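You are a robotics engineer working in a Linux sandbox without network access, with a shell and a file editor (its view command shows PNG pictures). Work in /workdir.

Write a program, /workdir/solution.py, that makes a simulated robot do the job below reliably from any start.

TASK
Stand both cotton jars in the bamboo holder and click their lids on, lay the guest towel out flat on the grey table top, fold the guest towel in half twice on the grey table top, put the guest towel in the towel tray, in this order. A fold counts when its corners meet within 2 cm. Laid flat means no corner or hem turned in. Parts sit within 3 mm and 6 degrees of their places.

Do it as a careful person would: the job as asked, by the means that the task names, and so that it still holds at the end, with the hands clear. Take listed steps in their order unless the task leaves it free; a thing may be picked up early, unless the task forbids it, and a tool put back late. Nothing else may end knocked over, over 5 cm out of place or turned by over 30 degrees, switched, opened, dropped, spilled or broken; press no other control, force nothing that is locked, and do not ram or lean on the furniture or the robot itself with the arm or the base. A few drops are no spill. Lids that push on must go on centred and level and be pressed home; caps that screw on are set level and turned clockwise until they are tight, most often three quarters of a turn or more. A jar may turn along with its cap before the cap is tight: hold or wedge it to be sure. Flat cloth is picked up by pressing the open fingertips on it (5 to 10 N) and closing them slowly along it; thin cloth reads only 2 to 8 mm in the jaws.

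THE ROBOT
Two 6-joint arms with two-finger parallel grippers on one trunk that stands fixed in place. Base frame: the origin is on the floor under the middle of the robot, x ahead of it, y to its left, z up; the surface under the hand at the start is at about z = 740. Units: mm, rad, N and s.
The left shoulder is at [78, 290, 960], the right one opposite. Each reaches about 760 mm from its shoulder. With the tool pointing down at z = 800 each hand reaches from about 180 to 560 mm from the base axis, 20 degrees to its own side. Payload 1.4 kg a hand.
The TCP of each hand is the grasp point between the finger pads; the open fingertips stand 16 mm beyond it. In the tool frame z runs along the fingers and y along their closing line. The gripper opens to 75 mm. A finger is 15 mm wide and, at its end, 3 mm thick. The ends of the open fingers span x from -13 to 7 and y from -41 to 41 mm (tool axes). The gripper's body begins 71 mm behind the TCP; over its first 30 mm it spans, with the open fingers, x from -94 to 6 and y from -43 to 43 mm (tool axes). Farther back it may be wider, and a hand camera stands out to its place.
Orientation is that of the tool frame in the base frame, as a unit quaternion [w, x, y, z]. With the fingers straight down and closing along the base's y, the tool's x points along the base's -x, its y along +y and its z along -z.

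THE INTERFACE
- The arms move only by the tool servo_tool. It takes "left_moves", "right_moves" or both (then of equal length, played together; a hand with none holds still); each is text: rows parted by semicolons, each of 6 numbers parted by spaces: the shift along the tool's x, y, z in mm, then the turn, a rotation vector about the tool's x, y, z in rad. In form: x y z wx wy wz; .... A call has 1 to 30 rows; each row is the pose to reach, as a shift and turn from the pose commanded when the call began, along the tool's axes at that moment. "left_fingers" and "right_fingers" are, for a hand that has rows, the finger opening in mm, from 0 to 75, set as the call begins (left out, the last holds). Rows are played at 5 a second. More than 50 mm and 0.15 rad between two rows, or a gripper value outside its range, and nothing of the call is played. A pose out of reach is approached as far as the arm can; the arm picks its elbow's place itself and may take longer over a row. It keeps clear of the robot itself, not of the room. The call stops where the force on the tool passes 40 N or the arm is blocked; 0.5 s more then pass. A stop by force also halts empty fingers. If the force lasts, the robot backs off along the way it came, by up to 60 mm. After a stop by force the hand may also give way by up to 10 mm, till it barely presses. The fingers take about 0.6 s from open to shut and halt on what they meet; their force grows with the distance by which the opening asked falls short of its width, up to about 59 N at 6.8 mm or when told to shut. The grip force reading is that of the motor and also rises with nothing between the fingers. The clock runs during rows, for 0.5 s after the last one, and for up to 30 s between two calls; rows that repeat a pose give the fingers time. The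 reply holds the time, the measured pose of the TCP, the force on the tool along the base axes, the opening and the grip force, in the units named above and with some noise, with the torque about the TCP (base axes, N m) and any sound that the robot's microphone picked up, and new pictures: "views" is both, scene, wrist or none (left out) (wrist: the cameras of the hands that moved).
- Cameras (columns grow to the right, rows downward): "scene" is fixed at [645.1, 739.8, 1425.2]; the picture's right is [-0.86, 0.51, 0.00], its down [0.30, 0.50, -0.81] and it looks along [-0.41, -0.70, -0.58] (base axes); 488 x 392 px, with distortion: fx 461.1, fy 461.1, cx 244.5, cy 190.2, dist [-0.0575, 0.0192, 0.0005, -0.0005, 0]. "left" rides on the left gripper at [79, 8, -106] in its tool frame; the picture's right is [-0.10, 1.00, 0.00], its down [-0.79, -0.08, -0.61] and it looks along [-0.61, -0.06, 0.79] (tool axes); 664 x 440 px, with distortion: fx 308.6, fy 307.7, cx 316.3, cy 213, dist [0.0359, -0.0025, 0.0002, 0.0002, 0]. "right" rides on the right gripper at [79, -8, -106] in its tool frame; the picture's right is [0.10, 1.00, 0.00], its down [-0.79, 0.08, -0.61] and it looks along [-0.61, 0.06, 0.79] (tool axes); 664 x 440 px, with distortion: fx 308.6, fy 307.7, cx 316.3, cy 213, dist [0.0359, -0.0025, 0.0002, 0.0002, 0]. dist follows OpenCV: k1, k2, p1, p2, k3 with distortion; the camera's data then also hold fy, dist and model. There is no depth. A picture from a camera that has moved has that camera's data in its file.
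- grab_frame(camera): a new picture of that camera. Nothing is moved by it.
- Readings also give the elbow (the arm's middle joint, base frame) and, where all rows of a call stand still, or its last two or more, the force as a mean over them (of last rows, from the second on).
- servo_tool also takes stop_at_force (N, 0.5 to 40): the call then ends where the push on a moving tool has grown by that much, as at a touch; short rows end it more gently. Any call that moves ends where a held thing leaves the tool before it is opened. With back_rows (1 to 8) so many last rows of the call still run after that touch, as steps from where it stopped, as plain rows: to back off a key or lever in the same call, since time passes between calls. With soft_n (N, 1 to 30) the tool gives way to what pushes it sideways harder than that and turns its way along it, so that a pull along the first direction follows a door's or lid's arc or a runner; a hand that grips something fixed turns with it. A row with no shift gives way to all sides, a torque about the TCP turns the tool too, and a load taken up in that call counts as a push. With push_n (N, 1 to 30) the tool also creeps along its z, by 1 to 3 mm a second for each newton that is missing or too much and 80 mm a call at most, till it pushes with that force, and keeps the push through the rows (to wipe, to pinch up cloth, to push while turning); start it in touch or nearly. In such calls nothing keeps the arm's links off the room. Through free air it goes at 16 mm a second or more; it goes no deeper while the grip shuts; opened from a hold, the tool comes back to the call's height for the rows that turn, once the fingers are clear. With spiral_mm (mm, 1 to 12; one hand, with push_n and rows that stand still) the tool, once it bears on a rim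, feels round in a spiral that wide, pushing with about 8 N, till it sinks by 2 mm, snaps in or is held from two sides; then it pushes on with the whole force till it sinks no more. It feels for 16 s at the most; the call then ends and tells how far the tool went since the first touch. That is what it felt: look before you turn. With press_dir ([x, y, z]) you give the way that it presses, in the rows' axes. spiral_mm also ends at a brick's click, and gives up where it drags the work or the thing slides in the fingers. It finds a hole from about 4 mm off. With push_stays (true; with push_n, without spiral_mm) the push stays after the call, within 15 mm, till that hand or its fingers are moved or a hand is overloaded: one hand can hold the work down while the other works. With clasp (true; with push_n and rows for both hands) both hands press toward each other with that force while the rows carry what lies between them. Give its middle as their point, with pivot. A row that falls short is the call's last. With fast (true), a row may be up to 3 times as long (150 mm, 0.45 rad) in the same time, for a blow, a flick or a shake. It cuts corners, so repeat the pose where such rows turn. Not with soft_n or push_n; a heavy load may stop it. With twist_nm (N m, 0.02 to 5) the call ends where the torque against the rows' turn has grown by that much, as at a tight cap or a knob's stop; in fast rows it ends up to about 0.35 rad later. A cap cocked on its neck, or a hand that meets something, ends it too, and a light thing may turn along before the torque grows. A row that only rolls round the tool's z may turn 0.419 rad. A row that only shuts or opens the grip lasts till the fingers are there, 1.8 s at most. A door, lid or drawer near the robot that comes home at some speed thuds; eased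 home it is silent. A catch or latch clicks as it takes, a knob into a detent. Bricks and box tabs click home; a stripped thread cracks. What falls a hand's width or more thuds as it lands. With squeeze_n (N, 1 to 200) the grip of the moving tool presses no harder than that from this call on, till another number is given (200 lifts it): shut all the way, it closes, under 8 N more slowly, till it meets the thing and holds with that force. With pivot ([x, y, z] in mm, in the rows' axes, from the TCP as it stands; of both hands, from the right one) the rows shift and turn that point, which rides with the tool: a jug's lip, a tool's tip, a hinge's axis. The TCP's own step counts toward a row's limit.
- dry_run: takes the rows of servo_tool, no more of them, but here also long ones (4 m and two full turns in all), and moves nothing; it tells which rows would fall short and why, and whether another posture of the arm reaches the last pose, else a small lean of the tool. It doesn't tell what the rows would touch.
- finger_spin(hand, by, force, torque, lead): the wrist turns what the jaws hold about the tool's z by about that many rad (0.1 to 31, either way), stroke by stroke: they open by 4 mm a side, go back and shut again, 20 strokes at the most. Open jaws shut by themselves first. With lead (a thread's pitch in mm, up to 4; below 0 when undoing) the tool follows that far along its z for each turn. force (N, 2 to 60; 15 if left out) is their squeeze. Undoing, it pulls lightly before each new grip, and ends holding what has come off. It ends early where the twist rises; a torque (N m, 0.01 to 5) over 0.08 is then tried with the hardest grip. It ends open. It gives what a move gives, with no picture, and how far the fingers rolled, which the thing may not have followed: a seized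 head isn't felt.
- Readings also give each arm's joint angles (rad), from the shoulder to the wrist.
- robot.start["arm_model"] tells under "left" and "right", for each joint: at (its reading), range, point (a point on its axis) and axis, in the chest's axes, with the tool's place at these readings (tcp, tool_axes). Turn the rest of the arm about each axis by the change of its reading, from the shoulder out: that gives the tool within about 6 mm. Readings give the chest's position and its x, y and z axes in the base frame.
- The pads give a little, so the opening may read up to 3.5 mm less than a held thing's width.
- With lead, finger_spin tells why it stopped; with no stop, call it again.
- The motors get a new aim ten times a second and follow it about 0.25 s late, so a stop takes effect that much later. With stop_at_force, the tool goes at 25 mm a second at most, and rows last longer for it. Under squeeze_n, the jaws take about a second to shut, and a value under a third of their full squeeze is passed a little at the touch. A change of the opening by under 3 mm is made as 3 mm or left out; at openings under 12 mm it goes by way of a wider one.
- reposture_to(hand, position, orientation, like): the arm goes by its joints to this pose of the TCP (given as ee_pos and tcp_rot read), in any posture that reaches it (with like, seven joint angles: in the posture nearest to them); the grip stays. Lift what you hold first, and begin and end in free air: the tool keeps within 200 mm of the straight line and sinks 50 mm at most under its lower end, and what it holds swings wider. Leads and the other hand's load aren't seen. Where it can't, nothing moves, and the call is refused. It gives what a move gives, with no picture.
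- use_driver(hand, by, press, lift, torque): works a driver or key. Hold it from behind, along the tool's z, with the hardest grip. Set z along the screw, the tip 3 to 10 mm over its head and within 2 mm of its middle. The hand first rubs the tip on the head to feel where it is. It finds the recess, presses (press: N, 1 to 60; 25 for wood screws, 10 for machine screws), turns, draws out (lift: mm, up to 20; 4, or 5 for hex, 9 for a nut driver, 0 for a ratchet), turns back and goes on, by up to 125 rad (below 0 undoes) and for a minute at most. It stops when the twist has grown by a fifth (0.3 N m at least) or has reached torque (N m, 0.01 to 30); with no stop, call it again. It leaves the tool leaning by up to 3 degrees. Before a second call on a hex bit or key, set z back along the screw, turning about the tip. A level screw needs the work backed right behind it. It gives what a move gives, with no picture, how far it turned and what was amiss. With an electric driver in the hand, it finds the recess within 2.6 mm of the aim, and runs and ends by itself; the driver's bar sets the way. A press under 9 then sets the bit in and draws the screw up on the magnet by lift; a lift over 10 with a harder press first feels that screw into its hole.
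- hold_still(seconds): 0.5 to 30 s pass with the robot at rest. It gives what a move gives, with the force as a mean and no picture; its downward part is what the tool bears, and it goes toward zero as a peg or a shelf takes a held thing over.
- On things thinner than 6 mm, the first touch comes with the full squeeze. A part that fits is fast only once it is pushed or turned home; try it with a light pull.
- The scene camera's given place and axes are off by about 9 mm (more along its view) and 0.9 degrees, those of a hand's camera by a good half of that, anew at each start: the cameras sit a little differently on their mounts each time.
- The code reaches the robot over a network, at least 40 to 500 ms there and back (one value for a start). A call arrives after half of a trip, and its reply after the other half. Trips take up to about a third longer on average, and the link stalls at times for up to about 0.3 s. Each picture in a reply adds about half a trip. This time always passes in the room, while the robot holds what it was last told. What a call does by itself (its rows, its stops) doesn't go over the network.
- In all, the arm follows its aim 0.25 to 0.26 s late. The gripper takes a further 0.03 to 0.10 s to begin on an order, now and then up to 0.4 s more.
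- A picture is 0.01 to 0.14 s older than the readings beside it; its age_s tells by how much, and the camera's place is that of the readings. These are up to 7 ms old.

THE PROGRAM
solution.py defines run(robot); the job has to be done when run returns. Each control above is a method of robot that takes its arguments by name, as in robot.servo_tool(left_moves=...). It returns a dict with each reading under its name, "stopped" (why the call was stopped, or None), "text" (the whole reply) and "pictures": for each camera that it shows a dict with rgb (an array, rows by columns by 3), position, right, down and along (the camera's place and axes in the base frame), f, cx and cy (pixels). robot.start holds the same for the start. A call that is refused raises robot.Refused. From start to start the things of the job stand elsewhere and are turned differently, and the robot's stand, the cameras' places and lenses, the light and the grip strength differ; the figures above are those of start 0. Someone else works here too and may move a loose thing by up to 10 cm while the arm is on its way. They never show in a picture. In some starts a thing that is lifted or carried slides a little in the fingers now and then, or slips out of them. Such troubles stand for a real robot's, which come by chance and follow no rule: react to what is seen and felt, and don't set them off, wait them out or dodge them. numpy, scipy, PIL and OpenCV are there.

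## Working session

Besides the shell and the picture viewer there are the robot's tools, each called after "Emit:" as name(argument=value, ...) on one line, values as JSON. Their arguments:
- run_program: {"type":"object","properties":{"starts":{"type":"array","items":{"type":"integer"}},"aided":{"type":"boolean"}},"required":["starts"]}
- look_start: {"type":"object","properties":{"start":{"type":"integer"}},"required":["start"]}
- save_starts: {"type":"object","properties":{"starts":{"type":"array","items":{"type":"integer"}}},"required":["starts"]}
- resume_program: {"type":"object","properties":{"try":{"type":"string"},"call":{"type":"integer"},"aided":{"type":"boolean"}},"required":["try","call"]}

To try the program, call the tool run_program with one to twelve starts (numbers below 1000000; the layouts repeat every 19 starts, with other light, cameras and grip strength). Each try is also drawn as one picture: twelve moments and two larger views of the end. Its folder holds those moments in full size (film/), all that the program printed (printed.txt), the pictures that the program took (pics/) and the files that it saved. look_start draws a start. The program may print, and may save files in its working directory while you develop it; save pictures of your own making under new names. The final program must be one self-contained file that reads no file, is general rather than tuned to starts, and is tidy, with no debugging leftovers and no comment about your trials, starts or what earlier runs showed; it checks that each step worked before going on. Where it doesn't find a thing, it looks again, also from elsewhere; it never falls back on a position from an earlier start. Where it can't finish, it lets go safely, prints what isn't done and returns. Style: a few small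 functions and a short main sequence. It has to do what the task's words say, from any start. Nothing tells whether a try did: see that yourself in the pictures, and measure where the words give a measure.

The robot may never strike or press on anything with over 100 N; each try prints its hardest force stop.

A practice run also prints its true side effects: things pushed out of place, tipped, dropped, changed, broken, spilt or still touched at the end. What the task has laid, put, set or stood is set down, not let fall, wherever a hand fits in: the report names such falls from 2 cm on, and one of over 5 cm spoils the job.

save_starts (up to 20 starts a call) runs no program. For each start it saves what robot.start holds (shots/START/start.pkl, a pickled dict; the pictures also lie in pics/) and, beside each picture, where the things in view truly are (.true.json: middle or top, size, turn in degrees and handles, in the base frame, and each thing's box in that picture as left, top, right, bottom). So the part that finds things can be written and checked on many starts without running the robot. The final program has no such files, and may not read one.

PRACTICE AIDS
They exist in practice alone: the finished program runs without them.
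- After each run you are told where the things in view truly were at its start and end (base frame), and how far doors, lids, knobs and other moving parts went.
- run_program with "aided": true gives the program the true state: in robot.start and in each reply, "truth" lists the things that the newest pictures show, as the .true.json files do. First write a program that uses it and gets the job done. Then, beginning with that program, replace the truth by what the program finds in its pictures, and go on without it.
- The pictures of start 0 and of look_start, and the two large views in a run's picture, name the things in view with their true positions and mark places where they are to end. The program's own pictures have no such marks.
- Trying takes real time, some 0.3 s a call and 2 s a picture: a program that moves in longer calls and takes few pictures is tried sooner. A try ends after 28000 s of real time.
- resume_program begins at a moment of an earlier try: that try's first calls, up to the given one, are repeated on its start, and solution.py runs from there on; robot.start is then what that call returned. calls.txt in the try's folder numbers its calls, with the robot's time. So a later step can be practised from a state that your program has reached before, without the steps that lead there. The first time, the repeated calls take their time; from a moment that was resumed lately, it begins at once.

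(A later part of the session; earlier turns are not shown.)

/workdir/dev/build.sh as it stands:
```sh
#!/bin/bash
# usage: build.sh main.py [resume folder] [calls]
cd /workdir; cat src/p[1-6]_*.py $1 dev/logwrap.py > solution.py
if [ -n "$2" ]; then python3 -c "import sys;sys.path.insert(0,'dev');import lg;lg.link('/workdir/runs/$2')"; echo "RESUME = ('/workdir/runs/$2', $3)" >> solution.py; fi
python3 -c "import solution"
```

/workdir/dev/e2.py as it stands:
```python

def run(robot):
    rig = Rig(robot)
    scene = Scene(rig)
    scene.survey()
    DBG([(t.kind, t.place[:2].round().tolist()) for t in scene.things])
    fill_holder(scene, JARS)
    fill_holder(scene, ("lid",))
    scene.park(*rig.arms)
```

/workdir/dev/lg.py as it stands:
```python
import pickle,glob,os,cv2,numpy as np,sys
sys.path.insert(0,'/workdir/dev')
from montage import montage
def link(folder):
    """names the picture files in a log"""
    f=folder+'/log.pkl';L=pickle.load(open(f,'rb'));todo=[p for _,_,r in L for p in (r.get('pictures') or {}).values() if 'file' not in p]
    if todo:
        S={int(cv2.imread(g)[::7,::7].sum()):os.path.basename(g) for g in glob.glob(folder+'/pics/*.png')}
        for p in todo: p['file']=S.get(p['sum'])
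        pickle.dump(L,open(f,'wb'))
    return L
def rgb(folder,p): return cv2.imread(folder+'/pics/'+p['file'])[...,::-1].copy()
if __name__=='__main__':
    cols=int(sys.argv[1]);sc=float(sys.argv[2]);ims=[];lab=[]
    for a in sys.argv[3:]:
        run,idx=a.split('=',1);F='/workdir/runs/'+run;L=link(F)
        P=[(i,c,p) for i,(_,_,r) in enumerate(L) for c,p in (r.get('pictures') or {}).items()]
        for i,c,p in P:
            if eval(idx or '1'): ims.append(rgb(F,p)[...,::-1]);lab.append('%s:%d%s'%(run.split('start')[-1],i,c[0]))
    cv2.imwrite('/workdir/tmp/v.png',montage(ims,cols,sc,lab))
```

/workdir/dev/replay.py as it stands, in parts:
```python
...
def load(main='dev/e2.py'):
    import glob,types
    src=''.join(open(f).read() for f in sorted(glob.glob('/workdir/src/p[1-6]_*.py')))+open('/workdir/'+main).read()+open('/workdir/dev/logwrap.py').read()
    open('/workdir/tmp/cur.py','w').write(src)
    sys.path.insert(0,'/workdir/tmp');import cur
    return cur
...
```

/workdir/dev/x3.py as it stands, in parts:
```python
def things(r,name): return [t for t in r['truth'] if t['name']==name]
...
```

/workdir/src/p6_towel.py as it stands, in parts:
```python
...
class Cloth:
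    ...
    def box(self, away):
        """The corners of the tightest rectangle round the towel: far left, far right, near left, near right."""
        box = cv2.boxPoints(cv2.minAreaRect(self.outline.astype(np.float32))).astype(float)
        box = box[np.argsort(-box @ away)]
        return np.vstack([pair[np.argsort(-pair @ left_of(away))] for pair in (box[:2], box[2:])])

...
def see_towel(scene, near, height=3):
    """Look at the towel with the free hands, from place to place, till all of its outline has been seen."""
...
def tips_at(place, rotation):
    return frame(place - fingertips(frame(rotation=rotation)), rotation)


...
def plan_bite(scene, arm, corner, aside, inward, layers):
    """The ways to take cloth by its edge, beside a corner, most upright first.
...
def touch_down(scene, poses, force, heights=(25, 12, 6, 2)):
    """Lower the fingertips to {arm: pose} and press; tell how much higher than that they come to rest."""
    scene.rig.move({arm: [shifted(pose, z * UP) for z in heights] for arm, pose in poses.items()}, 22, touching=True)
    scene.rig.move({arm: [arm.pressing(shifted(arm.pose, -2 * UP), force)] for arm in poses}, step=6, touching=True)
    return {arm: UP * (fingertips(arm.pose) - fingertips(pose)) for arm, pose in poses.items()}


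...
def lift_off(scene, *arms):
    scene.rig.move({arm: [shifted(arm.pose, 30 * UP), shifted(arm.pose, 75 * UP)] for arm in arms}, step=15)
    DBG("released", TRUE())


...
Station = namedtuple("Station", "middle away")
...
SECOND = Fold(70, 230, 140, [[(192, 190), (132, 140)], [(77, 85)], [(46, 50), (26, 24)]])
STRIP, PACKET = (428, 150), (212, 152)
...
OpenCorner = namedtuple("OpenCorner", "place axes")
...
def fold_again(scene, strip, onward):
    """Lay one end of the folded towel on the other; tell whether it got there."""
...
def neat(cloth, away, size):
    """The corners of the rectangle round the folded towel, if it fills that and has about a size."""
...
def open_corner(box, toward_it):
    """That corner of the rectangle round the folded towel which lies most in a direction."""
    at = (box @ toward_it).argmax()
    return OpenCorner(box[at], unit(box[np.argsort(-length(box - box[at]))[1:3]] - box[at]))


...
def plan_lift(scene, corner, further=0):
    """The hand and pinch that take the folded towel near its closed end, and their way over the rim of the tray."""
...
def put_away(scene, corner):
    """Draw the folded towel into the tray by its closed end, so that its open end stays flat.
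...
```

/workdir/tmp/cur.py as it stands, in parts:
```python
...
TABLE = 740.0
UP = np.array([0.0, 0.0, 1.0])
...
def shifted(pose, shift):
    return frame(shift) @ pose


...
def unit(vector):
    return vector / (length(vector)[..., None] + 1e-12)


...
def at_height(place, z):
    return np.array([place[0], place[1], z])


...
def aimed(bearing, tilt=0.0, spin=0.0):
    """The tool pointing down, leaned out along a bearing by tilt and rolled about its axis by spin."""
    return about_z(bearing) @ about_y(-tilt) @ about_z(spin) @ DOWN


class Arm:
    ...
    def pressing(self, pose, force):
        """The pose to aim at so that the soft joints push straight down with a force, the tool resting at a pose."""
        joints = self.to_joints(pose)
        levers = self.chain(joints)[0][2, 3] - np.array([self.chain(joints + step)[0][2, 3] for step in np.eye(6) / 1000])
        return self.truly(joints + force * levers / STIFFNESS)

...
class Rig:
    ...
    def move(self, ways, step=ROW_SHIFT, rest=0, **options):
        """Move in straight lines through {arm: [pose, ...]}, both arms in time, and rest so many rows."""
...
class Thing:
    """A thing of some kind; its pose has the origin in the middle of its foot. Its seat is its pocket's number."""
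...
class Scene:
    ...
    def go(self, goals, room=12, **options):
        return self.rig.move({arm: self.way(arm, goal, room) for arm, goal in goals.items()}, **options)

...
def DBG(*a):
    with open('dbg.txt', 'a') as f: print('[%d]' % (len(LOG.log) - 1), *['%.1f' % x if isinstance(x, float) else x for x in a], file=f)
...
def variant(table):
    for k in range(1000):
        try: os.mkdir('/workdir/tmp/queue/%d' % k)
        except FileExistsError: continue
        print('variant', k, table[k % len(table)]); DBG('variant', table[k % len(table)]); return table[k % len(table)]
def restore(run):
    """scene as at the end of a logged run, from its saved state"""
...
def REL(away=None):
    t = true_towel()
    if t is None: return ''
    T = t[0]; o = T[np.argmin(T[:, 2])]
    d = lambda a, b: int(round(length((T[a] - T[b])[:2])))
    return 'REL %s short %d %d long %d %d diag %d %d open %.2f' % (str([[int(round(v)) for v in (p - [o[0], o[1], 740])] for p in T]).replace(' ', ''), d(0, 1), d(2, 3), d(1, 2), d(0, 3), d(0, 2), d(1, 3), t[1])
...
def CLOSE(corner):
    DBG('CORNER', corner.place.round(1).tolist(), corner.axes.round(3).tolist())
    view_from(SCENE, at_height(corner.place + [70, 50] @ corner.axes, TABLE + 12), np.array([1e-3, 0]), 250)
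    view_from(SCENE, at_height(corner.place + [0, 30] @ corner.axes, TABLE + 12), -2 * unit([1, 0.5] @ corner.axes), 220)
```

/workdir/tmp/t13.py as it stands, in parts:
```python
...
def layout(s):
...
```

Emit:
resume_program(try="052_start28", call=127, aided=true)

```text
start 28: the program ran to its end; ended at 360 s after 46 calls; force stops 0; side effects: none; picture: runs/077_start28/film.png
truly, at the start (base frame, mm): bamboo holder middle [525.0, 292.0, 750.0], turned -91.0 degrees; cotton bud jar middle [339.0, 170.0, 775.0], turned 154.0 degrees; cotton pad jar middle [630.0, 260.0, 775.0], turned 59.0 degrees; bamboo lid middle [412.0, 359.0, 754.0], turned -68.0 degrees; bamboo lid middle [436.0, 237.0, 754.0], turned -45.0 degrees; guest towel middle [453.0, -78.0, 759.0], its own corners [[406.0, -113.0, 743.0], [519.0, -169.0, 743.0], [523.0, 89.0, 743.0], [333.0, -101.0, 762.0]], 35% lying open; grey table top top [588.0, -50.0, 740.0], turned -90.0 degrees; tray top [438.0, -425.0, 746.0], turned -90.0 degrees
truly, at the end (base frame, mm): bamboo holder middle [525.0, 291.0, 750.0], turned -91.0 degrees; cotton bud jar middle [526.0, 333.0, 783.0], turned -177.0 degrees; cotton pad jar middle [523.0, 247.0, 783.0], turned 56.0 degrees; bamboo lid middle [523.0, 247.0, 826.0], turned -84.0 degrees; bamboo lid middle [526.0, 333.0, 826.0], turned -31.0 degrees; guest towel middle [416.0, -53.0, 748.0], its own corners [[491.0, -239.0, 746.0], [489.0, -243.0, 756.0], [485.0, 109.0, 752.0], [486.0, 154.0, 745.0]], 47% lying open; grey table top top [588.0, -50.0, 740.0], turned -90.0 degrees; tray top [438.0, -425.0, 746.0], turned -90.0 degrees; towel tray middle [438.0, -425.0, 752.0], turned -90.0 degrees
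variant 0 {'SECOND': Fold(inset=45, top=230, draw=140, stages=[[(192, 190), (132, 140)], [(77, 85)], [(46, 50), (26, 24)]]), 'CLOSE': <function CLOSE2 at 0x7fa64920d9e0>}
calls 47 clock 360.2 real 148
```

```bash
cd /workdir; cat runs/077*/dbg.txt | cut -c1-210
```

```text
[0] variant {'SECOND': Fold(inset=45, top=230, draw=140, stages=[[(192, 190), (132, 140)], [(77, 85)], [(46, 50), (26, 24)]]), 'CLOSE': <function CLOSE2 at 0x7fa64920d9e0>}
[2] seen 2 views [[492,-285,746],[490,-288,757],[491,109,761],[488,125,744]] 0.52
[2] box [[496.0, 135.0], [496.0, -304.0], [336.0, 135.0], [336.0, -304.0]] [439.4 159.9] fill 0.86 REL [[5,-410,6],[3,-413,17],[3,-16,21],[0,0,4]] short 4 16 long 397 410 diag 394 413 open 0.52
[2] no second fold
[2] FOLD2
[4] seen 2 views [[492,-285,746],[490,-288,757],[491,109,761],[488,125,744]] 0.52
[4] box [[492.0, 132.0], [494.0, -300.0], [335.0, 132.0], [337.0, -300.0]] [431.9 156.7] fill 0.87 REL [[5,-410,6],[3,-413,17],[3,-16,21],[0,0,4]] short 4 16 long 397 410 diag 394 413 open 0.52
[14] lifted right tilt 0 rest -3 op 7.6 [[493,-259,746],[491,-262,757],[488,79,755],[484,104,745]] 0.44 r[417,-23,771]
[20] released [[493,-269,746],[491,-273,756],[490,106,754],[487,131,745]] 0.49
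[20] put back REL [[6,-400,6],[4,-404,16],[3,-25,14],[0,0,5]] short 4 25 long 379 400 diag 375 404 open 0.49
[27] lifted right tilt 0 rest -3 op 8.0 [[493,-246,746],[491,-249,757],[482,77,752],[481,112,744]] 0.43 r[416,-11,773]
[33] released [[493,-254,746],[491,-258,756],[484,107,752],[482,143,745]] 0.48
[33] put back REL [[11,-397,6],[9,-401,16],[2,-36,12],[0,0,5]] short 4 36 long 365 397 diag 361 401 open 0.48
[40] lifted right tilt 0 rest -1 op 8.0 [[490,-235,746],[488,-238,756],[469,87,750],[475,129,745]] 0.42 r[416,3,771]
[46] released [[491,-242,746],[489,-246,756],[483,106,752],[484,151,745]] 0.47
[46] put back REL [[7,-393,6],[5,-397,16],[-1,-45,12],[0,0,5]] short 4 45 long 352 393 diag 348 397 open 0.47
[46] END REL [[7,-393,6],[5,-397,16],[-1,-45,12],[0,0,5]] short 4 45 long 352 393 diag 348 397 open 0.47
```

```bash
cd /workdir; cat dev/replay.py | head -40; cat > tmp/t20.py <<'EOF'
import sys;sys.path.insert(0,'/workdir/tmp');from t13 import *
st=pickle.load(open('/workdir/runs/052_start28/state.pkl','rb'))
sc,_=layout(9);sc.things=[]
for a,d in zip(sc.rig.arms,st['arms']): a.errors,a.mount,a.white=d
for k,p,s in st['things']: sc.things.append(S.Thing(k,p,s))
strip=np.array([[496.0, 135.0], [496.0, -304.0], [336.0, 135.0], [336.0, -304.0]])
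start,end=strip[1],strip[0];along=S.unit(end-start);across=np.array([-1.,0]);goal=end-140*along
print(S.plan_lift(sc,S.OpenCorner(goal,np.array([-along,across]))) is not None)
for inset in (70,45):
  for arm in sc.rig.arms:
    G=list(S.plan_bite(sc,arm,start,inset*across,along,2));print(inset,arm.name,[(round(np.degrees(g.tilt)),round(np.degrees(g.yaw))) for g in G])
print([(t.kind,t.place) for t in sc.things])
EOF
python3 tmp/t20.py
```

```text
"""Offline replay of a logged run with the present source; hooks by monkeypatching."""
import sys,os;sys.path.insert(0,'/workdir/dev');sys.path.insert(0,'/workdir')
import lg
def load(main='dev/e2.py'):
    import glob,types
    src=''.join(open(f).read() for f in sorted(glob.glob('/workdir/src/p[1-6]_*.py')))+open('/workdir/'+main).read()+open('/workdir/dev/logwrap.py').read()
    open('/workdir/tmp/cur.py','w').write(src)
    sys.path.insert(0,'/workdir/tmp');import cur
    return cur
def replay(S,run,upto=10**6):
    F='/workdir/runs/'+run;lg.link(F)
    S.LOG=S.Logged(None,F,upto)
    try:S._run(S.LOG)
    except KeyboardInterrupt:pass
True
70 left []
70 right []
45 left []
45 right []
[('table', array([583.3, -51. , 740. ])), ('holder', array([522.6, 290. , 740. ])), ('tray', array([ 431.6, -426.7,  740. ])), ('white jar', array([522.7, 333. , 748. ])), ('green jar', array([519.3, 247.6, 748. ])), ('lid', array([522.7, 333. , 812. ])), ('lid', array([519.3, 247.6, 812. ]))]
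```

```bash
cd /workdir; cat > dev/e41.py <<'EOF'
def slide(scene, arm, place, shift):
    pose = tips_at(at_height(place, TABLE + 8), aimed(0, 0))
    scene.go({arm: shifted(pose, 60 * UP)}, fingers=60)
    pose = shifted(pose, touch_down(scene, {arm: pose}, 7)[arm])
    scene.rig.move({arm: [arm.pressing(shifted(pose, at_height(shift, 0)), 7)]}, step=10, touching=True)
    lift_off(scene, arm)
def run(robot):
    rig, scene = restore('052_start28'); globals().update(variant(VARIANTS))
    station = Station(np.array([445., -55]), np.array([1., 0]))
    slide(scene, rig.arms[0], (416, 60), (0, 55))
    strip = neat(see_towel(scene, np.array([420., -30]), 8), station.away, STRIP)
    onward = np.array([0, 1.])
    if not fold_again(scene, strip, onward): return
    DBG("FOLD2")
    cloth = see_towel(scene, strip.mean(0), 12); neat(cloth, station.away, PACKET)
    put_away(scene, open_corner(cloth.box(station.away), onward + station.away))
    DBG('END', REL())
def CLOSE2(corner): pass
VARIANTS = [dict(SECOND=SECOND._replace(inset=45), CLOSE=CLOSE2)]
EOF
rm -rf tmp/queue; mkdir tmp/queue; dev/build.sh dev/e41.py
```

```text
(no output)
```

Emit:
resume_program(try="052_start28", call=127, aided=true)

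```text
start 28: the program ran to its end; ended at 409 s after 62 calls; force stops 0; side effects: none; picture: runs/078_start28/film.png
truly, at the start (base frame, mm): bamboo holder middle [525.0, 292.0, 750.0], turned -91.0 degrees; cotton bud jar middle [339.0, 170.0, 775.0], turned 154.0 degrees; cotton pad jar middle [630.0, 260.0, 775.0], turned 59.0 degrees; bamboo lid middle [412.0, 359.0, 754.0], turned -68.0 degrees; bamboo lid middle [436.0, 237.0, 754.0], turned -45.0 degrees; guest towel middle [453.0, -78.0, 759.0], its own corners [[406.0, -113.0, 743.0], [519.0, -169.0, 743.0], [523.0, 89.0, 743.0], [333.0, -101.0, 762.0]], 35% lying open; grey table top top [588.0, -50.0, 740.0], turned -90.0 degrees; tray top [438.0, -425.0, 746.0], turned -90.0 degrees
truly, at the end (base frame, mm): bamboo holder middle [525.0, 291.0, 750.0], turned -91.0 degrees; cotton bud jar middle [526.0, 333.0, 783.0], turned -177.0 degrees; cotton pad jar middle [523.0, 247.0, 783.0], turned 56.0 degrees; bamboo lid middle [523.0, 247.0, 826.0], turned -84.0 degrees; bamboo lid middle [526.0, 333.0, 826.0], turned -31.0 degrees; guest towel middle [422.0, -413.0, 772.0], its own corners [[487.0, -372.0, 787.0], [484.0, -351.0, 751.0], [489.0, -379.0, 743.0], [456.0, -294.0, 745.0]], 19% lying open; grey table top top [588.0, -50.0, 740.0], turned -90.0 degrees; tray top [442.0, -519.0, 746.0], turned -87.0 degrees; towel tray middle [442.0, -519.0, 752.0], turned -87.0 degrees
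variant 0 {'SECOND': Fold(inset=45, top=230, draw=140, stages=[[(192, 190), (132, 140)], [(77, 85)], [(46, 50), (26, 24)]]), 'CLOSE': <function CLOSE2 at 0x7f6609cc5b20>}
calls 63 clock 408.4 real 228
```

```bash
cd /workdir; cat runs/078*/dbg.txt | cut -c1-210; cat src/p5_*.py
```

```text
[0] variant {'SECOND': Fold(inset=45, top=230, draw=140, stages=[[(192, 190), (132, 140)], [(77, 85)], [(46, 50), (26, 24)]]), 'CLOSE': <function CLOSE2 at 0x7f6609cc5b20>}
[5] released [[491,-246,746],[489,-249,757],[485,155,759],[481,170,744]] 0.53
[7] seen 2 views [[491,-246,746],[489,-249,757],[485,155,759],[481,170,744]] 0.53
[7] box [[487.0, 179.0], [496.0, -259.0], [330.0, 175.0], [339.0, -262.0]] [438.1 157.2] fill 0.88 REL [[10,-416,6],[8,-419,17],[4,-15,19],[0,0,4]] short 4 16 long 404 416 diag 401 419 open 0.53
[10] aim right [6.3 8.1] corner [ 496.2 -259.3]
[14] JAM 2 stopped in row 1 (right hand): the held thing left the tool; the comma
[17] lifted right tilt 9 rest 1 op 4.4 [[481,-218,774],[480,-231,773],[486,149,759],[482,163,744]] 0.49 r[443,-221,765]
[18] stage 4.4 [[486,-216,979],[486,-228,978],[495,40,759],[489,54,744]] 0.34 r[449,-220,968]
[19] again right [490.2  38.7] [ -4.2 -11.7]
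[20] stage 4.4 [[500,-86,892],[499,-99,892],[495,40,759],[489,54,744]] 0.28 r[462,-89,883]
[21] again right [501.8  43.1] [-2.3  2. ]
[22] stage 4.4 [[498,-29,834],[497,-41,834],[495,40,759],[489,54,744]] 0.28 r[459,-31,826]
[23] again right [499.7  45.4] [-1.3 -1.7]
[24] over 4.4 [[501,20,772],[502,8,772],[492,57,751],[484,69,744]] 0.28 r[460,18,763] lean 11
[26] FOLD2
[28] seen 2 views [[493,34,762],[492,67,759],[493,55,750],[484,67,743]] 0.28
[28] box [[495.0, 69.0], [541.0, -143.0], [336.0, 35.0], [382.0, -178.0]] [217.3 162.9] fill 0.93 REL [[9,-33,22],[8,0,19],[9,-12,10],[0,0,3]] short 33 15 long 12 34 diag 21 8 open 0.28
[38] lifted right tilt 0 rest 4 op 7.6 [[490,15,763],[494,48,756],[491,48,750],[483,60,744]] 0.25 r[456,-95,772]
[44] released [[491,25,762],[491,56,755],[488,55,750],[479,67,744]] 0.27
[44] put back REL [[12,-42,22],[12,-11,15],[9,-12,10],[0,0,4]] short 31 15 long 3 44 diag 30 16 open 0.27
[51] lifted right tilt 0 rest 5 op 12.4 [[489,13,761],[488,45,755],[485,44,750],[478,59,744]] 0.24 r[453,-87,774]
[51] STEP lifted 12.4 REL [[11,-46,21],[10,-14,15],[7,-15,10],[0,0,4]] short 32 17 long 3 47 diag 31 17 open 0.24
[52] STEP entry 12.4 REL [[10,-85,21],[20,-55,15],[16,-54,9],[0,0,4]] short 32 56 long 4 86 diag 32 59 open 0.23
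[53] STEP over 12.4 REL [[12,-105,33],[21,-78,12],[18,-74,8],[0,0,5]] short 28 76 long 6 106 diag 31 81 open 0.20 [[489,-316,773],[498,-289,752],[494,-285,748],[477,-210,745]] 0.2 r[432,-447,785]
[54] STEP down 12.4 REL [[24,-102,75],[30,-73,41],[32,-74,22],[0,0,5]] short 30 80 long 2 105 diag 30 78 open 0.17 [[471,-346,815],[477,-316,781],[479,-317,762],[447,-244,745]] 0.17 r[431,-466,764]
[60] released [[478,-328,787],[475,-307,751],[480,-335,743],[448,-250,745]] 0.19
[60] TRAY
[62] seen 2 views [[478,-328,787],[475,-307,751],[480,-335,743],[448,-250,745]] 0.19
[62] beyond 8.6
[62] box [[508.0, -508.0], [342.0, -480.0], [539.0, -323.0], [373.0, -294.0]] [188.2 168.6] fill 0.75 REL [[-2,7,47],[-4,28,11],[0,0,3],[-31,86,5]] short 21 91 long 28 84 diag 7 64 open 0.19
[62] END REL [[-2,7,47],[-4,28,11],[0,0,3],[-31,86,5]] short 21 91 long 28 84 diag 7 64 open 0.19


# ---------------------------------------------------------------- jars and lids

SQUEEZE = 40
EASY_REACH = 655
LONG_SLIDE = 12
TILTS = np.radians([0, 10, -10, 20, -20, 30, -30, 38, -40, 45, 50, 55, 60])
# For picking up and for letting go: the jaws' opening; and the width that they then hold.
Jaws = namedtuple("Jaws", "taking leaving width")
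JAWS = {"lid": Jaws(46, 34, 16), "green jar": Jaws(75, 66, 49), "white jar": Jaws(75, 66, 49)}
Plan = namedtuple("Plan", "cost thing arm tilt take_yaw put_yaw", defaults=[None] * 5)
IN_HAND = np.array([2.0, 2.0, 3.0, 0.015, 0.015, 0.3])


class Lost(Failed):
    """A thing is not where it was thought to be; the arguments are the thing and other places to try."""


def hand_on(kind, place, yaw, tilt):
    """The tool's pose when it holds a jar by its wall, or a lid by its knob, that stands at a place."""
    rotation = aimed(yaw, tilt)
    if kind == "lid":
        height, pad = LID_TOP + 1.5 + 7 * np.cos(tilt) + 6 * abs(np.sin(tilt)), [0, 0, 9]
    else:
        height, pad = 40 + 8 * abs(np.sin(tilt)), [-3, 0, 3]
    return frame(place + UP * height - rotation @ pad, rotation)


def backed(pose, distance):
    return pose @ frame([0, 0, -distance])


def best_yaw(scene, arm, thing, place, tilt, opening):
    """The cost and heading of the best way to hold a thing at a place with some tilt."""
    best = (np.inf, 0.0)
    touching = [t for t in scene.things if t is thing or t.kind == "towel" or length(t.place[:2] - place[:2]) < 10]
    free = copy.copy(arm)
    free.held = None
    for swerve in sorted(np.radians(np.arange(-90, 91, 15)), key=abs):
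        yaw = arm.bearing(place) + swerve
        pose = hand_on(thing.kind, place, yaw, tilt)
        slack = min(arm.slack(p) for p in (pose, backed(pose, 85), shifted(pose, 40 * UP)))
        barred = any(length(twist_of(inverse(pose) @ other) * np.repeat([1, 100], 3)) < 30 for other in scene.barred)
        if slack < 0.03 or abs(swerve) > best[0] or barred:
            continue
        room = min(scene.room(free, backed(pose, back), opening, touching) for back in (0, 45, 95))
        if room > 3:
            best = min(best, (abs(swerve) + 0.15 * max(0, 14 - room) + 6 * max(0, 0.25 - slack), yaw))
    return best


def plan_carry(scene, thing, source, target):
    """The easiest way to carry a thing from one place to another in one grip; endless cost if none."""
    jaws, best = JAWS[thing.kind], Plan(np.inf)
    for arm, tilt in itertools.product(scene.rig.arms, TILTS):
        lean = 2 * abs(tilt) + 10 * max(0, tilt - 0.8) * (thing.kind == "lid")
        if lean < best.cost and max(arm.distance(source), arm.distance(target)) < 740:
            put_cost, put_yaw = best_yaw(scene, arm, thing, target, tilt, jaws.leaving)
            if put_cost < best.cost:
                take_cost, take_yaw = best_yaw(scene, arm, thing, source, tilt, jaws.taking)
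                best = min(best, Plan(lean + take_cost + put_cost, thing, arm, tilt, take_yaw, put_yaw), key=by_first)
    return best


def free_places(scene, near, count):
    """Places on the table, within easy reach and with room round them, the nearest first."""
    places = [at_height(p, TABLE) for p in Grid(near, 420, 60).places.reshape(-1, 2)]
    places = [p for p in places if 260 < min(arm.distance(p) for arm in scene.rig.arms) < 560
              and scene.inside_table(p) > 60 and min(scene.gap(p[None]), p[0] - 190) > 65]
    return sorted(places, key=lambda p: length(p[:2] - near[:2]))[:count]


def plan_relay(scene, thing, target):
    """A free place from which a thing is easily brought to its target: the cost in all, and the plan to get there."""
    best = (np.inf, None, None)
    for place in free_places(scene, (thing.place + target) / 2, 20):
        onward = plan_carry(scene, thing, place, target).cost
        if onward < best[0]:
            plan = plan_carry(scene, thing, thing.place, place)
            best = min(best, (onward + plan.cost, place, plan), key=by_first)
    return best


def holding(arm):
    return -5 < arm.opening - JAWS[arm.held.kind].width < 3


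def take(scene, plan):
    """Close in on a thing, looking at it twice on the way, and grip it."""
    rig, arm, thing, jaws = scene.rig, plan.arm, plan.thing, JAWS[plan.thing.kind]
    scene.park(rig.other(arm))

    def grip(back):
        return backed(hand_on(thing.kind, thing.place, plan.take_yaw, plan.tilt), back)

    view = scene.look({arm: grip(95)}, fingers=75)[0]
    off = scene.refind(view, thing)
    DBG("take", thing.kind, off, thing.place)
    if off is None or off > 15:
        raise Lost(thing)
    rig.move({arm: [grip(50)]}, step=20, fingers=max(60, jaws.taking))
    off = scene.refind(rig.views(arm)[0], thing)
    DBG("take", thing.kind, off, thing.place)
    if off is not None and off <= 10:
        rig.move({arm: [grip(back) for back in (30, 20, 12, 8, 4, 2, 0)]}, 10, fingers=jaws.taking)
    if length(arm.place - grip(0)[:3, 3]) > 8:
        scene.barred += [grip(0)] * rig.stopped
        rig.move({arm: [backed(arm.pose, 45)]})
        raise Lost(thing)
    DBG("at grip", twist_of(inverse(grip(0)) @ arm.pose)[:3])
    arm.held = Thing(thing.kind, inverse(arm.pose) @ thing.pose)
    arm.held.pose[1, 3] = 0
    rig.stay([arm], 6, fingers=0, squeeze_n=SQUEEZE)
    scene.moved(thing, thing.pose)
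    scene.things.remove(thing)


def let_go(scene, arm, thing, place):
    """Open the fingers and draw back; the thing is thought to stand at a place then."""
    scene.rig.stay([arm], 4, fingers=JAWS[thing.kind].leaving)
    arm.held, thing.pose = None, frame(place)
    scene.things.append(thing)
    scene.rig.move({arm: [backed(arm.pose, 45), shifted(backed(arm.pose, 80), 10 * UP)]}, 20)


def check_grip(scene, plan):
    """If the thing has left the fingers, it is somewhere on the way here."""
    if not holding(plan.arm):
        DBG("DROPPED", plan.arm.opening, NEWS())
        here, source = plan.arm.place, plan.thing.place
        let_go(scene, plan.arm, plan.thing, at_height(here, TABLE))
        raise Lost(plan.thing, source, (here + source) / 2)


def see_held(view):
    """Measure how far the held thing has slid in the fingers; a jar's outline tells only of a long slide."""
    arm, held = view.arm, view.arm.held
    slides = [(0, 0, 0), (5, 0, 0), (10, 0, 0)]
    if held.kind != "lid":
        slides = itertools.product(range(0, 45, 7), (0, 10), (0, 0.2, -0.2))
    best = (0.4, held.pose)
    for down, aside, swing in slides:
        guess = nudge([aside, 0, 0, 0, swing, 0]) @ held.pose @ frame(-down * UP)
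        found = fit(view, held.kind, arm.pose @ guess, 8, IN_HAND)
        if convincing(found, 0.25, 0):
            pose = arm.mount @ found.seen
            best = max(best, (found.matched + 0.1 * (length(pose[:3, 3] - held.place) < 10), pose), key=by_first)
    slid = length(best[1][:3, 3] - held.place)
    DBG("held", held.kind, (best[1] - held.pose)[:3, 3], 57 * twist_of(inverse(held.pose) @ best[1])[3:], "%.2f" % best[0])
    if held.kind == "lid" or slid > LONG_SLIDE:
        held.pose = best[1]
    return slid


def upright_at(arm, place, yaw):
    """The tool's pose that stands what it holds upright at a place."""
    tool = inverse(arm.held.pose)
    return frame(place, about_z(yaw - heading(tool[:, 1]) + np.pi / 2)) @ tool


def foot(arm):
    return (arm.pose @ arm.held.pose)[:3, 3]


def hover(scene, plan, place):
    """Carry the held thing close to a place; give the view from there, less that thing, and how far it has slid."""
    arm = plan.arm
    goal = upright_at(arm, place, plan.put_yaw)
    poses = [shifted(backed(goal, back), up * UP) for back, up in ((65, 0), (50, 22), (30, 40), (0, 50))]
    check_grip(scene, plan)
    scene.park(scene.rig.other(arm))
    for _ in range(2):
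        stopped = scene.go({arm: next((p for p in poses if scene.room(arm, p) > 10), poses[-1])}, step=23, rest=1)
        check_grip(scene, plan)
        if not stopped:
            break
    view = scene.rig.views(arm)[0]
    slid = see_held(view)
    return view.without([Thing(arm.held.kind, arm.pose @ arm.held.pose)]), slid


def lower(scene, plan, place, depth):
    """Lower the held thing into a hole of some depth, feeling round if it meets the rim; tell whether it is in."""
    rig, arm = scene.rig, plan.arm
    over = upright_at(arm, place + (depth + 7) * UP, plan.put_yaw)
    rig.move({arm: [raised(over, (arm.place[2] + over[2, 3]) / 2), over]}, step=5, stop_at_force=18)
    for force in (14, 22):
        check_grip(scene, plan)
        rig.move({arm: [upright_at(arm, place - (2 if depth else 12) * UP, plan.put_yaw)]}, step=3, stop_at_force=force)
        DBG("down", rig.stopped, foot(arm) - place, arm.force)
        if foot(arm)[2] - place[2] < (4 if depth else 8):
            return True
        if see_held(rig.views(arm)[0]) > LONG_SLIDE:
            return False
        if depth:
            rig.stay([arm], 4, push_n=10, spiral_mm=5, press_dir=(-UP @ arm.pose[:3, :3]).round(4).tolist())
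            DBG("spiral", foot(arm) - place, arm.force, NEWS())
    return foot(arm)[2] - place[2] < 4


def click(rig, arm):
    """Press the held lid down, harder the second time, till it is heard to snap home."""
    for force in (25, 32):
        if "snap" not in rig.heard:
            rig.press(arm, force)
            DBG("click", force, foot(arm), arm.force, NEWS())
    return "snap" in rig.heard


def pockets(scene):
    return carry(scene.one("holder").pose, [[x, 0, POCKET_FLOOR] for x in (-POCKET_SPACING, POCKET_SPACING)])


def reach_to(scene, place):
    return min(arm.distance(place) for arm in scene.rig.arms)


def seated(scene, kinds, index):
    return [thing for thing in scene.all(*kinds) if thing.seat == index]


def seat(scene, kind, index):
    """What a jar or lid is to stand on at one of the pockets, where exactly, and how deep it sinks in."""
    if kind != "lid":
        return scene.one("holder"), pockets(scene)[index], HOLDER_TOP - POCKET_FLOOR
    jar = seated(scene, JARS, index)[0]
    return jar, jar.place + UP * (JAR_HEIGHT - LID_PLUG), LID_PLUG


def bring_home(scene, plan, index):
    """Bring the held thing into its seat, measuring that on the way; tell whether it got there."""
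    rig, arm, thing, holder, searched = scene.rig, plan.arm, plan.thing, scene.one("holder"), False
    for _ in range(5):
        support, place, _ = seat(scene, thing.kind, index)
        cost, yaw = best_yaw(scene, arm, thing, place, plan.tilt, JAWS[thing.kind].leaving)
        if cost == np.inf:
            break
        plan, before = plan._replace(put_yaw=yaw), support.pose
        view, slid = hover(scene, plan, place)
        if slid > LONG_SLIDE:
            break
        off = scene.refind(view, support)
        DBG("support", support.kind, off, support.place)
        if not searched and (off is None or off > 10 and support is not holder):
            support.pose, searched = before, True
            scene.search(holder)
        elif off is None or off <= 10:
            rig.heard, searched = "", False
            done = lower(scene, plan, *seat(scene, thing.kind, index)[1:]) and (thing.kind != "lid" or click(rig, arm))
            scene.moved(holder, holder.pose)
            if done:
                return True
            rig.move({arm: [shifted(arm.pose, 25 * UP)]}, step=10)
    return False


def put_aside(scene, plan, places):
    """Set the held thing down on the table, at the first of some places that the hand gets to."""
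    for place in places:
        cost, yaw = best_yaw(scene, plan.arm, plan.thing, place, plan.tilt, JAWS[plan.thing.kind].leaving)
        if cost < np.inf:
            plan = plan._replace(put_yaw=yaw)
            hover(scene, plan, place)
            if not lower(scene, plan, place, 0):
                lower(scene, plan, place, 0)
            return let_go(scene, plan.arm, plan.thing, place)
    raise Failed("there is no place to put the %s down" % plan.thing.kind)


def draw_holder(scene, arm):
    """If a pocket is beyond easy reach, draw the holder nearer by the jar that a hand holds in it."""
    holder, far = scene.one("holder"), max(pockets(scene), key=lambda p: reach_to(scene, p))
    if reach_to(scene, far) <= EASY_REACH + 10:
        return
    outline = carry(holder.pose, np.vstack([ring(36, 0, x) for x in (-50, 0, 50)]))
    pulls = [at_height(-toward(one.bearing(far) + aside) * (one.distance(far) - EASY_REACH) / np.cos(aside), 0)
             for one in scene.rig.arms for aside in (0, 0.35, -0.35, 0.7, -0.7)]
    pulls = [pull for pull in pulls if arm.slack(shifted(arm.pose, pull)) > 0] or [np.zeros(3)]
    others = scene.all("towel", "holder") + [jar for jar in scene.all(*JARS) if jar.seat is not None]
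    pull = max(pulls, key=lambda pull: min(25, scene.gap(outline + pull, others)) - 0.1 * length(pull))
    DBG("pull", pull)
    scene.rig.move({arm: [shifted(arm.pose, pull + 2 * UP)]}, step=6)
    scene.moved(holder, shifted(holder.pose, pull))


def fill_pocket(scene, kinds, empty):
    """Carry the handiest loose jar or lid to an empty seat, or else to a place from which that is easier."""
    index = next((k for k in empty if reach_to(scene, pockets(scene)[k]) < EASY_REACH + 40), empty[-1])
    place = seat(scene, kinds[0], index)[1]
    loose = seated(scene, kinds, None)
    loose = [thing for thing in loose if thing.place[2] > TABLE + 1] or loose
    plan = min((plan_carry(scene, thing, thing.place, place) for thing in loose), key=by_first)
    if plan.cost > 3:
        cost, aside, relay = min((plan_relay(scene, thing, place) for thing in loose), key=by_first)
        if cost < plan.cost:
            DBG("RELAY", relay.thing.kind, relay.arm.name, np.degrees(relay[3:]), aside)
            take(scene, relay)
            return put_aside(scene, relay, [aside] + free_places(scene, aside, 20))
    if plan.cost == np.inf:
        raise Failed("no hand can bring a %s to the holder" % loose[0].kind)
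    DBG("PLAN", plan.thing.kind, plan.arm.name, np.degrees(plan[3:]), plan.cost)
    take(scene, plan)
    home = bring_home(scene, plan, index)
    if home and kinds == JARS:
        draw_holder(scene, plan.arm)
        if index != empty[0]:
            scene.rig.move({plan.arm: [shifted(plan.arm.pose, 30 * UP)]}, step=8)
            index = next((k for k in empty if bring_home(scene, plan, k)), None)
    if not home or index is None:
        return put_aside(scene, plan, free_places(scene, plan.thing.place, 40))
    let_go(scene, plan.arm, plan.thing, seat(scene, plan.thing.kind, index)[1])
    plan.thing.seat = index
    confirm(scene, plan.arm, plan.thing)


def confirm(scene, arm, thing):
    """See that a jar or lid sits in its seat; if not, it counts as loose again."""
    view, holder = scene.rig.views(arm)[0], scene.one("holder")
    DBG("holder", scene.refind(view, holder))
    for again in (False, True):
        if again:
            view = scene.search(holder)
        pose = scene.measure(view, thing)
        DBG("confirm", pose is not None and pose[:3, 3] - thing.place)
        if pose is not None and length(pose[:3, 3] - thing.place) < 6:
            return
    thing.pose, thing.seat = frame(at_height(thing.place, TABLE)), None
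    raise Lost(thing)


def fill_holder(scene, kinds):
    """Give each pocket its jar, or each jar its lid, the farther one first."""
    for _ in range(12):
        empty = [k for k in (0, 1) if not seated(scene, kinds, k)]
        if not empty:
            return
        try:
            fill_pocket(scene, kinds, sorted(empty, key=lambda k: -reach_to(scene, pockets(scene)[k])))
        except Lost as lost:
            DBG("lost")
            scene.search(lost.args[0], lost.args[1:])
    raise Failed("a %s would not go into its place" % kinds[0])
```

```bash
cd /workdir; python3 - <<'EOF'
import pickle,numpy as np
L=pickle.load(open('runs/078_start28/log.pkl','rb'))
for i in range(50,62):
    r=L[i][2];T={t['name']:t for t in r.get('truth') or []}
    print(i,r['clock'],r['right_ee_pos'],r['right_ft_force'],r['right_opening'],T.get('towel tray',{}).get('centre'),T.get('guest towel',{}).get('own_corners'),r['stopped'])
EOF
ls runs/078_start28/film
```

```text
50 384.1 [448.5, -80.0, 771.9] [-4.8, -2.8, 4.7] 12.4 [438.0, -425.0, 752.0] [[491.0, 19.0, 762.0], [490.0, 51.0, 755.0], [487.0, 50.0, 750.0], [480.0, 63.0, 744.0]] None
51 385.3 [447.7, -81.0, 792.4] [-0.6, -0.1, -1.4] 12.4 [438.0, -425.0, 752.0] [[492.0, 16.0, 761.0], [491.0, 48.0, 755.0], [488.0, 47.0, 750.0], [481.0, 62.0, 744.0]] None
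52 388.9 [434.6, -258.0, 813.8] [6.4, 1.1, -2.4] 12.4 [438.0, -425.0, 752.0] [[504.0, -189.0, 761.0], [514.0, -159.0, 755.0], [510.0, -158.0, 749.0], [494.0, -104.0, 744.0]] None
53 392.9 [431.8, -441.2, 801.5] [-5.7, 4.2, 5.4] 12.4 [442.0, -533.0, 752.0] [[498.0, -366.0, 773.0], [507.0, -339.0, 752.0], [503.0, -335.0, 748.0], [484.0, -261.0, 745.0]] None
54 394.3 [430.7, -459.6, 780.5] [-4.1, 0.2, 12.3] 12.4 [442.0, -533.0, 752.0] [[481.0, -397.0, 815.0], [486.0, -367.0, 781.0], [488.0, -368.0, 762.0], [455.0, -295.0, 745.0]] None
55 395.2 [431.0, -460.2, 780.1] [-0.5, -0.7, 13.5] 12.4 [442.0, -533.0, 752.0] [[480.0, -398.0, 815.0], [487.0, -369.0, 780.0], [488.0, -369.0, 762.0], [455.0, -295.0, 745.0]] None
56 396.0 [430.7, -460.4, 779.6] [-2.6, 0.2, 14.1] 12.4 [442.0, -533.0, 752.0] [[480.0, -398.0, 814.0], [487.0, -370.0, 781.0], [488.0, -370.0, 762.0], [455.0, -295.0, 745.0]] None
57 397.2 [430.0, -465.9, 778.5] [-2.9, 1.5, 8.6] 30.4 [442.0, -525.0, 752.0] [[481.0, -391.0, 810.0], [486.0, -364.0, 776.0], [489.0, -372.0, 755.0], [455.0, -295.0, 745.0]] None
58 398.4 [429.7, -471.3, 778.4] [-5.8, 3.2, 10.1] 45.6 [442.0, -522.0, 752.0] [[482.0, -388.0, 809.0], [486.0, -361.0, 776.0], [490.0, -372.0, 754.0], [456.0, -295.0, 745.0]] None
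59 399.6 [430.0, -476.6, 778.0] [-4.2, 2.7, 8.4] 59.6 [442.0, -519.0, 752.0] [[483.0, -385.0, 807.0], [486.0, -358.0, 775.0], [490.0, -373.0, 753.0], [456.0, -295.0, 745.0]] None
60 401.3 [430.8, -477.7, 850.5] [0.6, -0.3, -2.5] 59.6 [442.0, -519.0, 752.0] [[487.0, -372.0, 787.0], [484.0, -351.0, 751.0], [489.0, -379.0, 743.0], [456.0, -294.0, 745.0]] None
61 407.6 [337.0, -443.2, 992.1] [1.3, -0.9, 0.6] 74.4 [442.0, -519.0, 752.0] [[487.0, -372.0, 787.0], [484.0, -351.0, 751.0], [489.0, -379.0, 743.0], [456.0, -294.0, 745.0]] None
00_293s.png
01_310s.png
02_310s.png
03_327s.png
04_345s.png
05_345s.png
06_364s.png
07_364s.png
08_384s.png
09_408s.png
10_408s.png
11_409s.png
```

View /workdir/runs/078_start28/film.png

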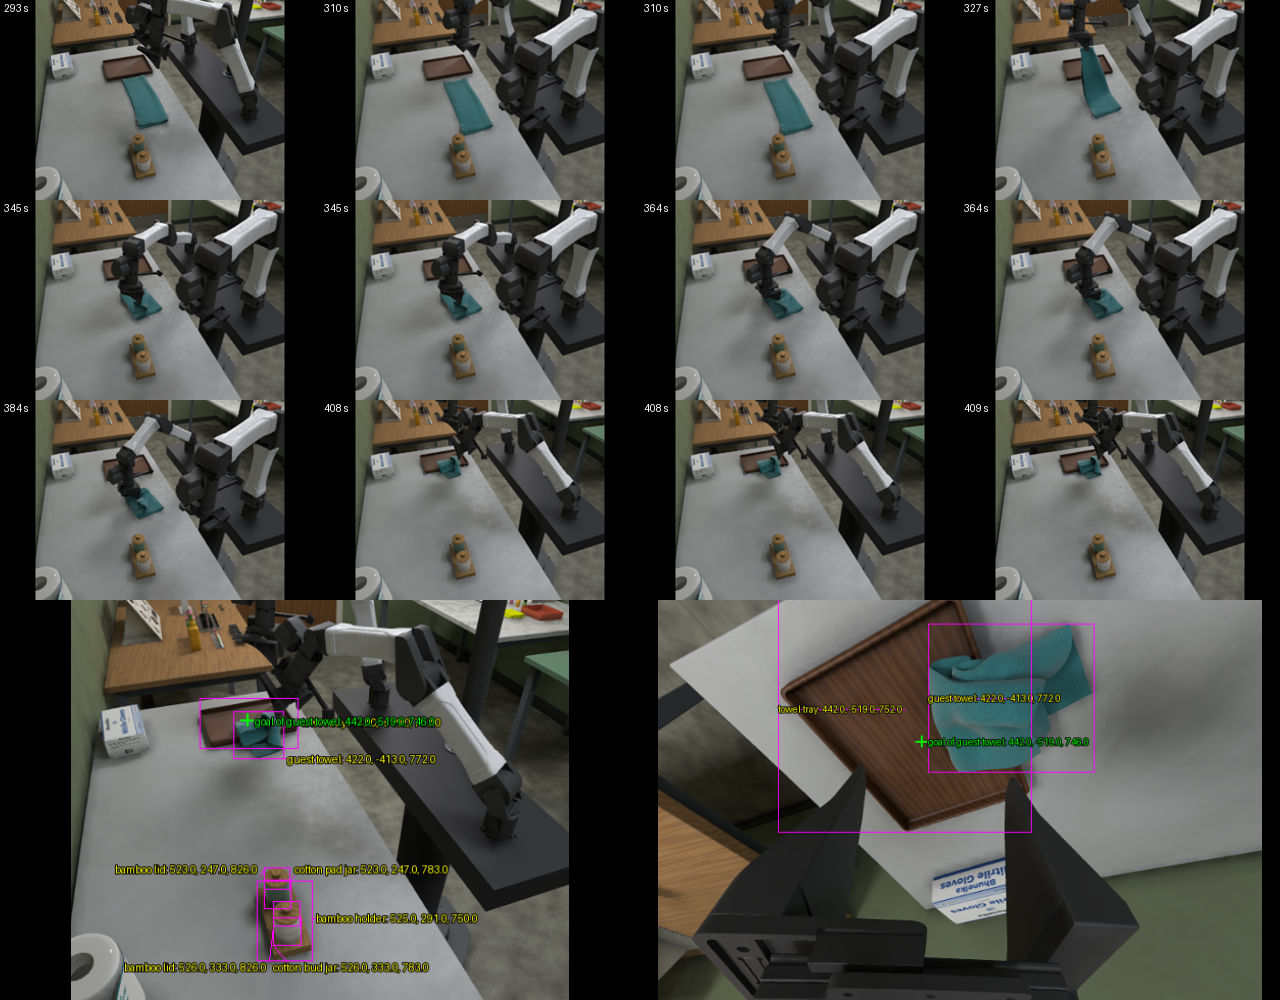

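```bash
cd /workdir; for f in dev/e2[345].py dev/e3[1-7].py; do echo "== $f"; grep -h "^BASE\|^VARIANTS" $f | cut -c1-330; done; cat dev/e35.py | head -50 | cut -c1-220; grep -n "^FINGER" src/p3*.py
```

```text
== dev/e23.py
BASE = dict(x=95, bite=(48, [66, 54, 42, 30, 0], 0.55), way=[(0, 0), (5, 30), (25, 70), (70, 125), (85, 160)])
VARIANTS = [BASE]
== dev/e24.py
== dev/e25.py
BASE = dict(x=75, bite=(45, [62, 49, 36, 23, 0], 0.5), way=[(125, 250), (120, 195), (45, 140), (-30, 60), (-75, 22)])
VARIANTS = [BASE]
== dev/e31.py
BASE = dict(a=52, b=60, ws=[75, 55, 35, 0], F=9, way=[(125, 215), (120, 160), (55, 115), (-10, 60), (-55, 25)])
VARIANTS = [dict(BASE, way=W + [(-55, 48)]), dict(BASE, way=W + [(-55, 55)], roll=0.6, then=[(0, -25)]), dict(BASE, way=W + [(-70, 50)], then=[(25, -28)])]
== dev/e32.py
VARIANTS = [dict(back=10, inset=10, F=10, rest=2)]
== dev/e33.py
== dev/e34.py
VARIANTS = [V(55, 38, [75, 55, 35, 0], 20), V(50, 60, [58, 38, 0], 20), V(58, 60, [75, 55, 35, 0], 20)]
== dev/e35.py
BASE = dict(a=100, b=75, ws=[75, 55, 35, 0], F=10, way=[(0, 130), (0, 32)])
VARIANTS = [BASE, dict(BASE, a=55, way=[(70, 185), (65, 130), (0, 60), (0, 32)])]
== dev/e36.py
BASE = dict(PACKET_PINCH=(53, 60), TRAY_LEAN=0.6, TRAY_WAY=W(0.6), F=9, opens=[35, 55, 75], keep=0, on=0, shift=0)
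VARIANTS = [dict(), dict(TRAY_LEAN=0.9, TRAY_WAY=W(0.9)), dict(TRAY_LEAN=0.9, TRAY_WAY=W(0.9), keep=0.2, shift=0.3)]
== dev/e37.py
def packet():
    box = np.array(BOX, float); T = true_towel()[0][:, :2].mean(0)
    k = length(box - T).argmin(); others = [j for j in np.argsort(length(box - box[k]))][1:3]
    return box[k], unit(box[others[0]] - box[k]), unit(box[others[1]] - box[k])
def run(robot):
    rig, scene = restore(RUN); V = variant(VARIANTS); arm = rig.arms[1]; tray = scene.one('tray')
    corner, across, inward = packet(); centre = corner + V['a'] * inward + V['b'] * across
    found = None
    for spin, lie in itertools.product((0, np.pi), (tray.pose[:2, 1], -tray.pose[:2, 1])):
        pinch = tips_at(at_height(centre, TABLE + 9), aimed(heading(inward) + spin))
        grip = Grip(0, [pinch] * len(V['ws']), V['ws'], V['F'], heading(inward) + spin, 0)
        way = [tips_at(at_height(tray.place[:2] + (ahead + V['a'] - 107) * lie, TABLE + h), aimed(heading(lie) + spin)) for ahead, h in V['way']]
        if fits(scene, arm, grip) and all(possible(scene, arm, p) for p in way): found = found or (grip, way)
    grip, way = found
    scene.park(rig.other(arm))
    ok = grasp(scene, {arm: grip}); DBG('grasped', ok, arm.opening, REL())
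    rig.move({arm: [tips_at(at_height(centre + V['way'][0][0] * inward, TABLE + V['way'][0][1]), grip.poses[0][:3, :3])]}, step=15, rest=2)
    DBG('hanging', arm.opening, REL()); SNAP('h', arm)
    rig.move({arm: arm.swing(arm.aim, way[0])}, step=22, rest=4)
    rig.move({arm: way[1:]}, step=12)
    DBG('down', arm.opening, REL()); SNAP('d', arm)
    release(scene, arm, opening=75)
    scene.look({arm: scene.viewpoint(arm, tray.place, 280)}, room=60, fingers=75); snap('e', arm)
    DBG('TRAY', REL())
RUN, BOX = '052_start28', [[508.0, 37.0], [500.0, -177.0], [347.0, 43.0], [339.0, -171.0]]
BASE = dict(a=100, b=75, ws=[75, 55, 35, 0], F=10, way=[(0, 130), (0, 32)])
VARIANTS = [BASE, dict(BASE, a=55, way=[(70, 185), (65, 130), (0, 60), (0, 32)])]
6:FINGER = np.array([[6.3, 60, -48.8], [6, 45.1, -12.1], [5.8, 40.2, 16], [4.6, 37.9, 16],
```

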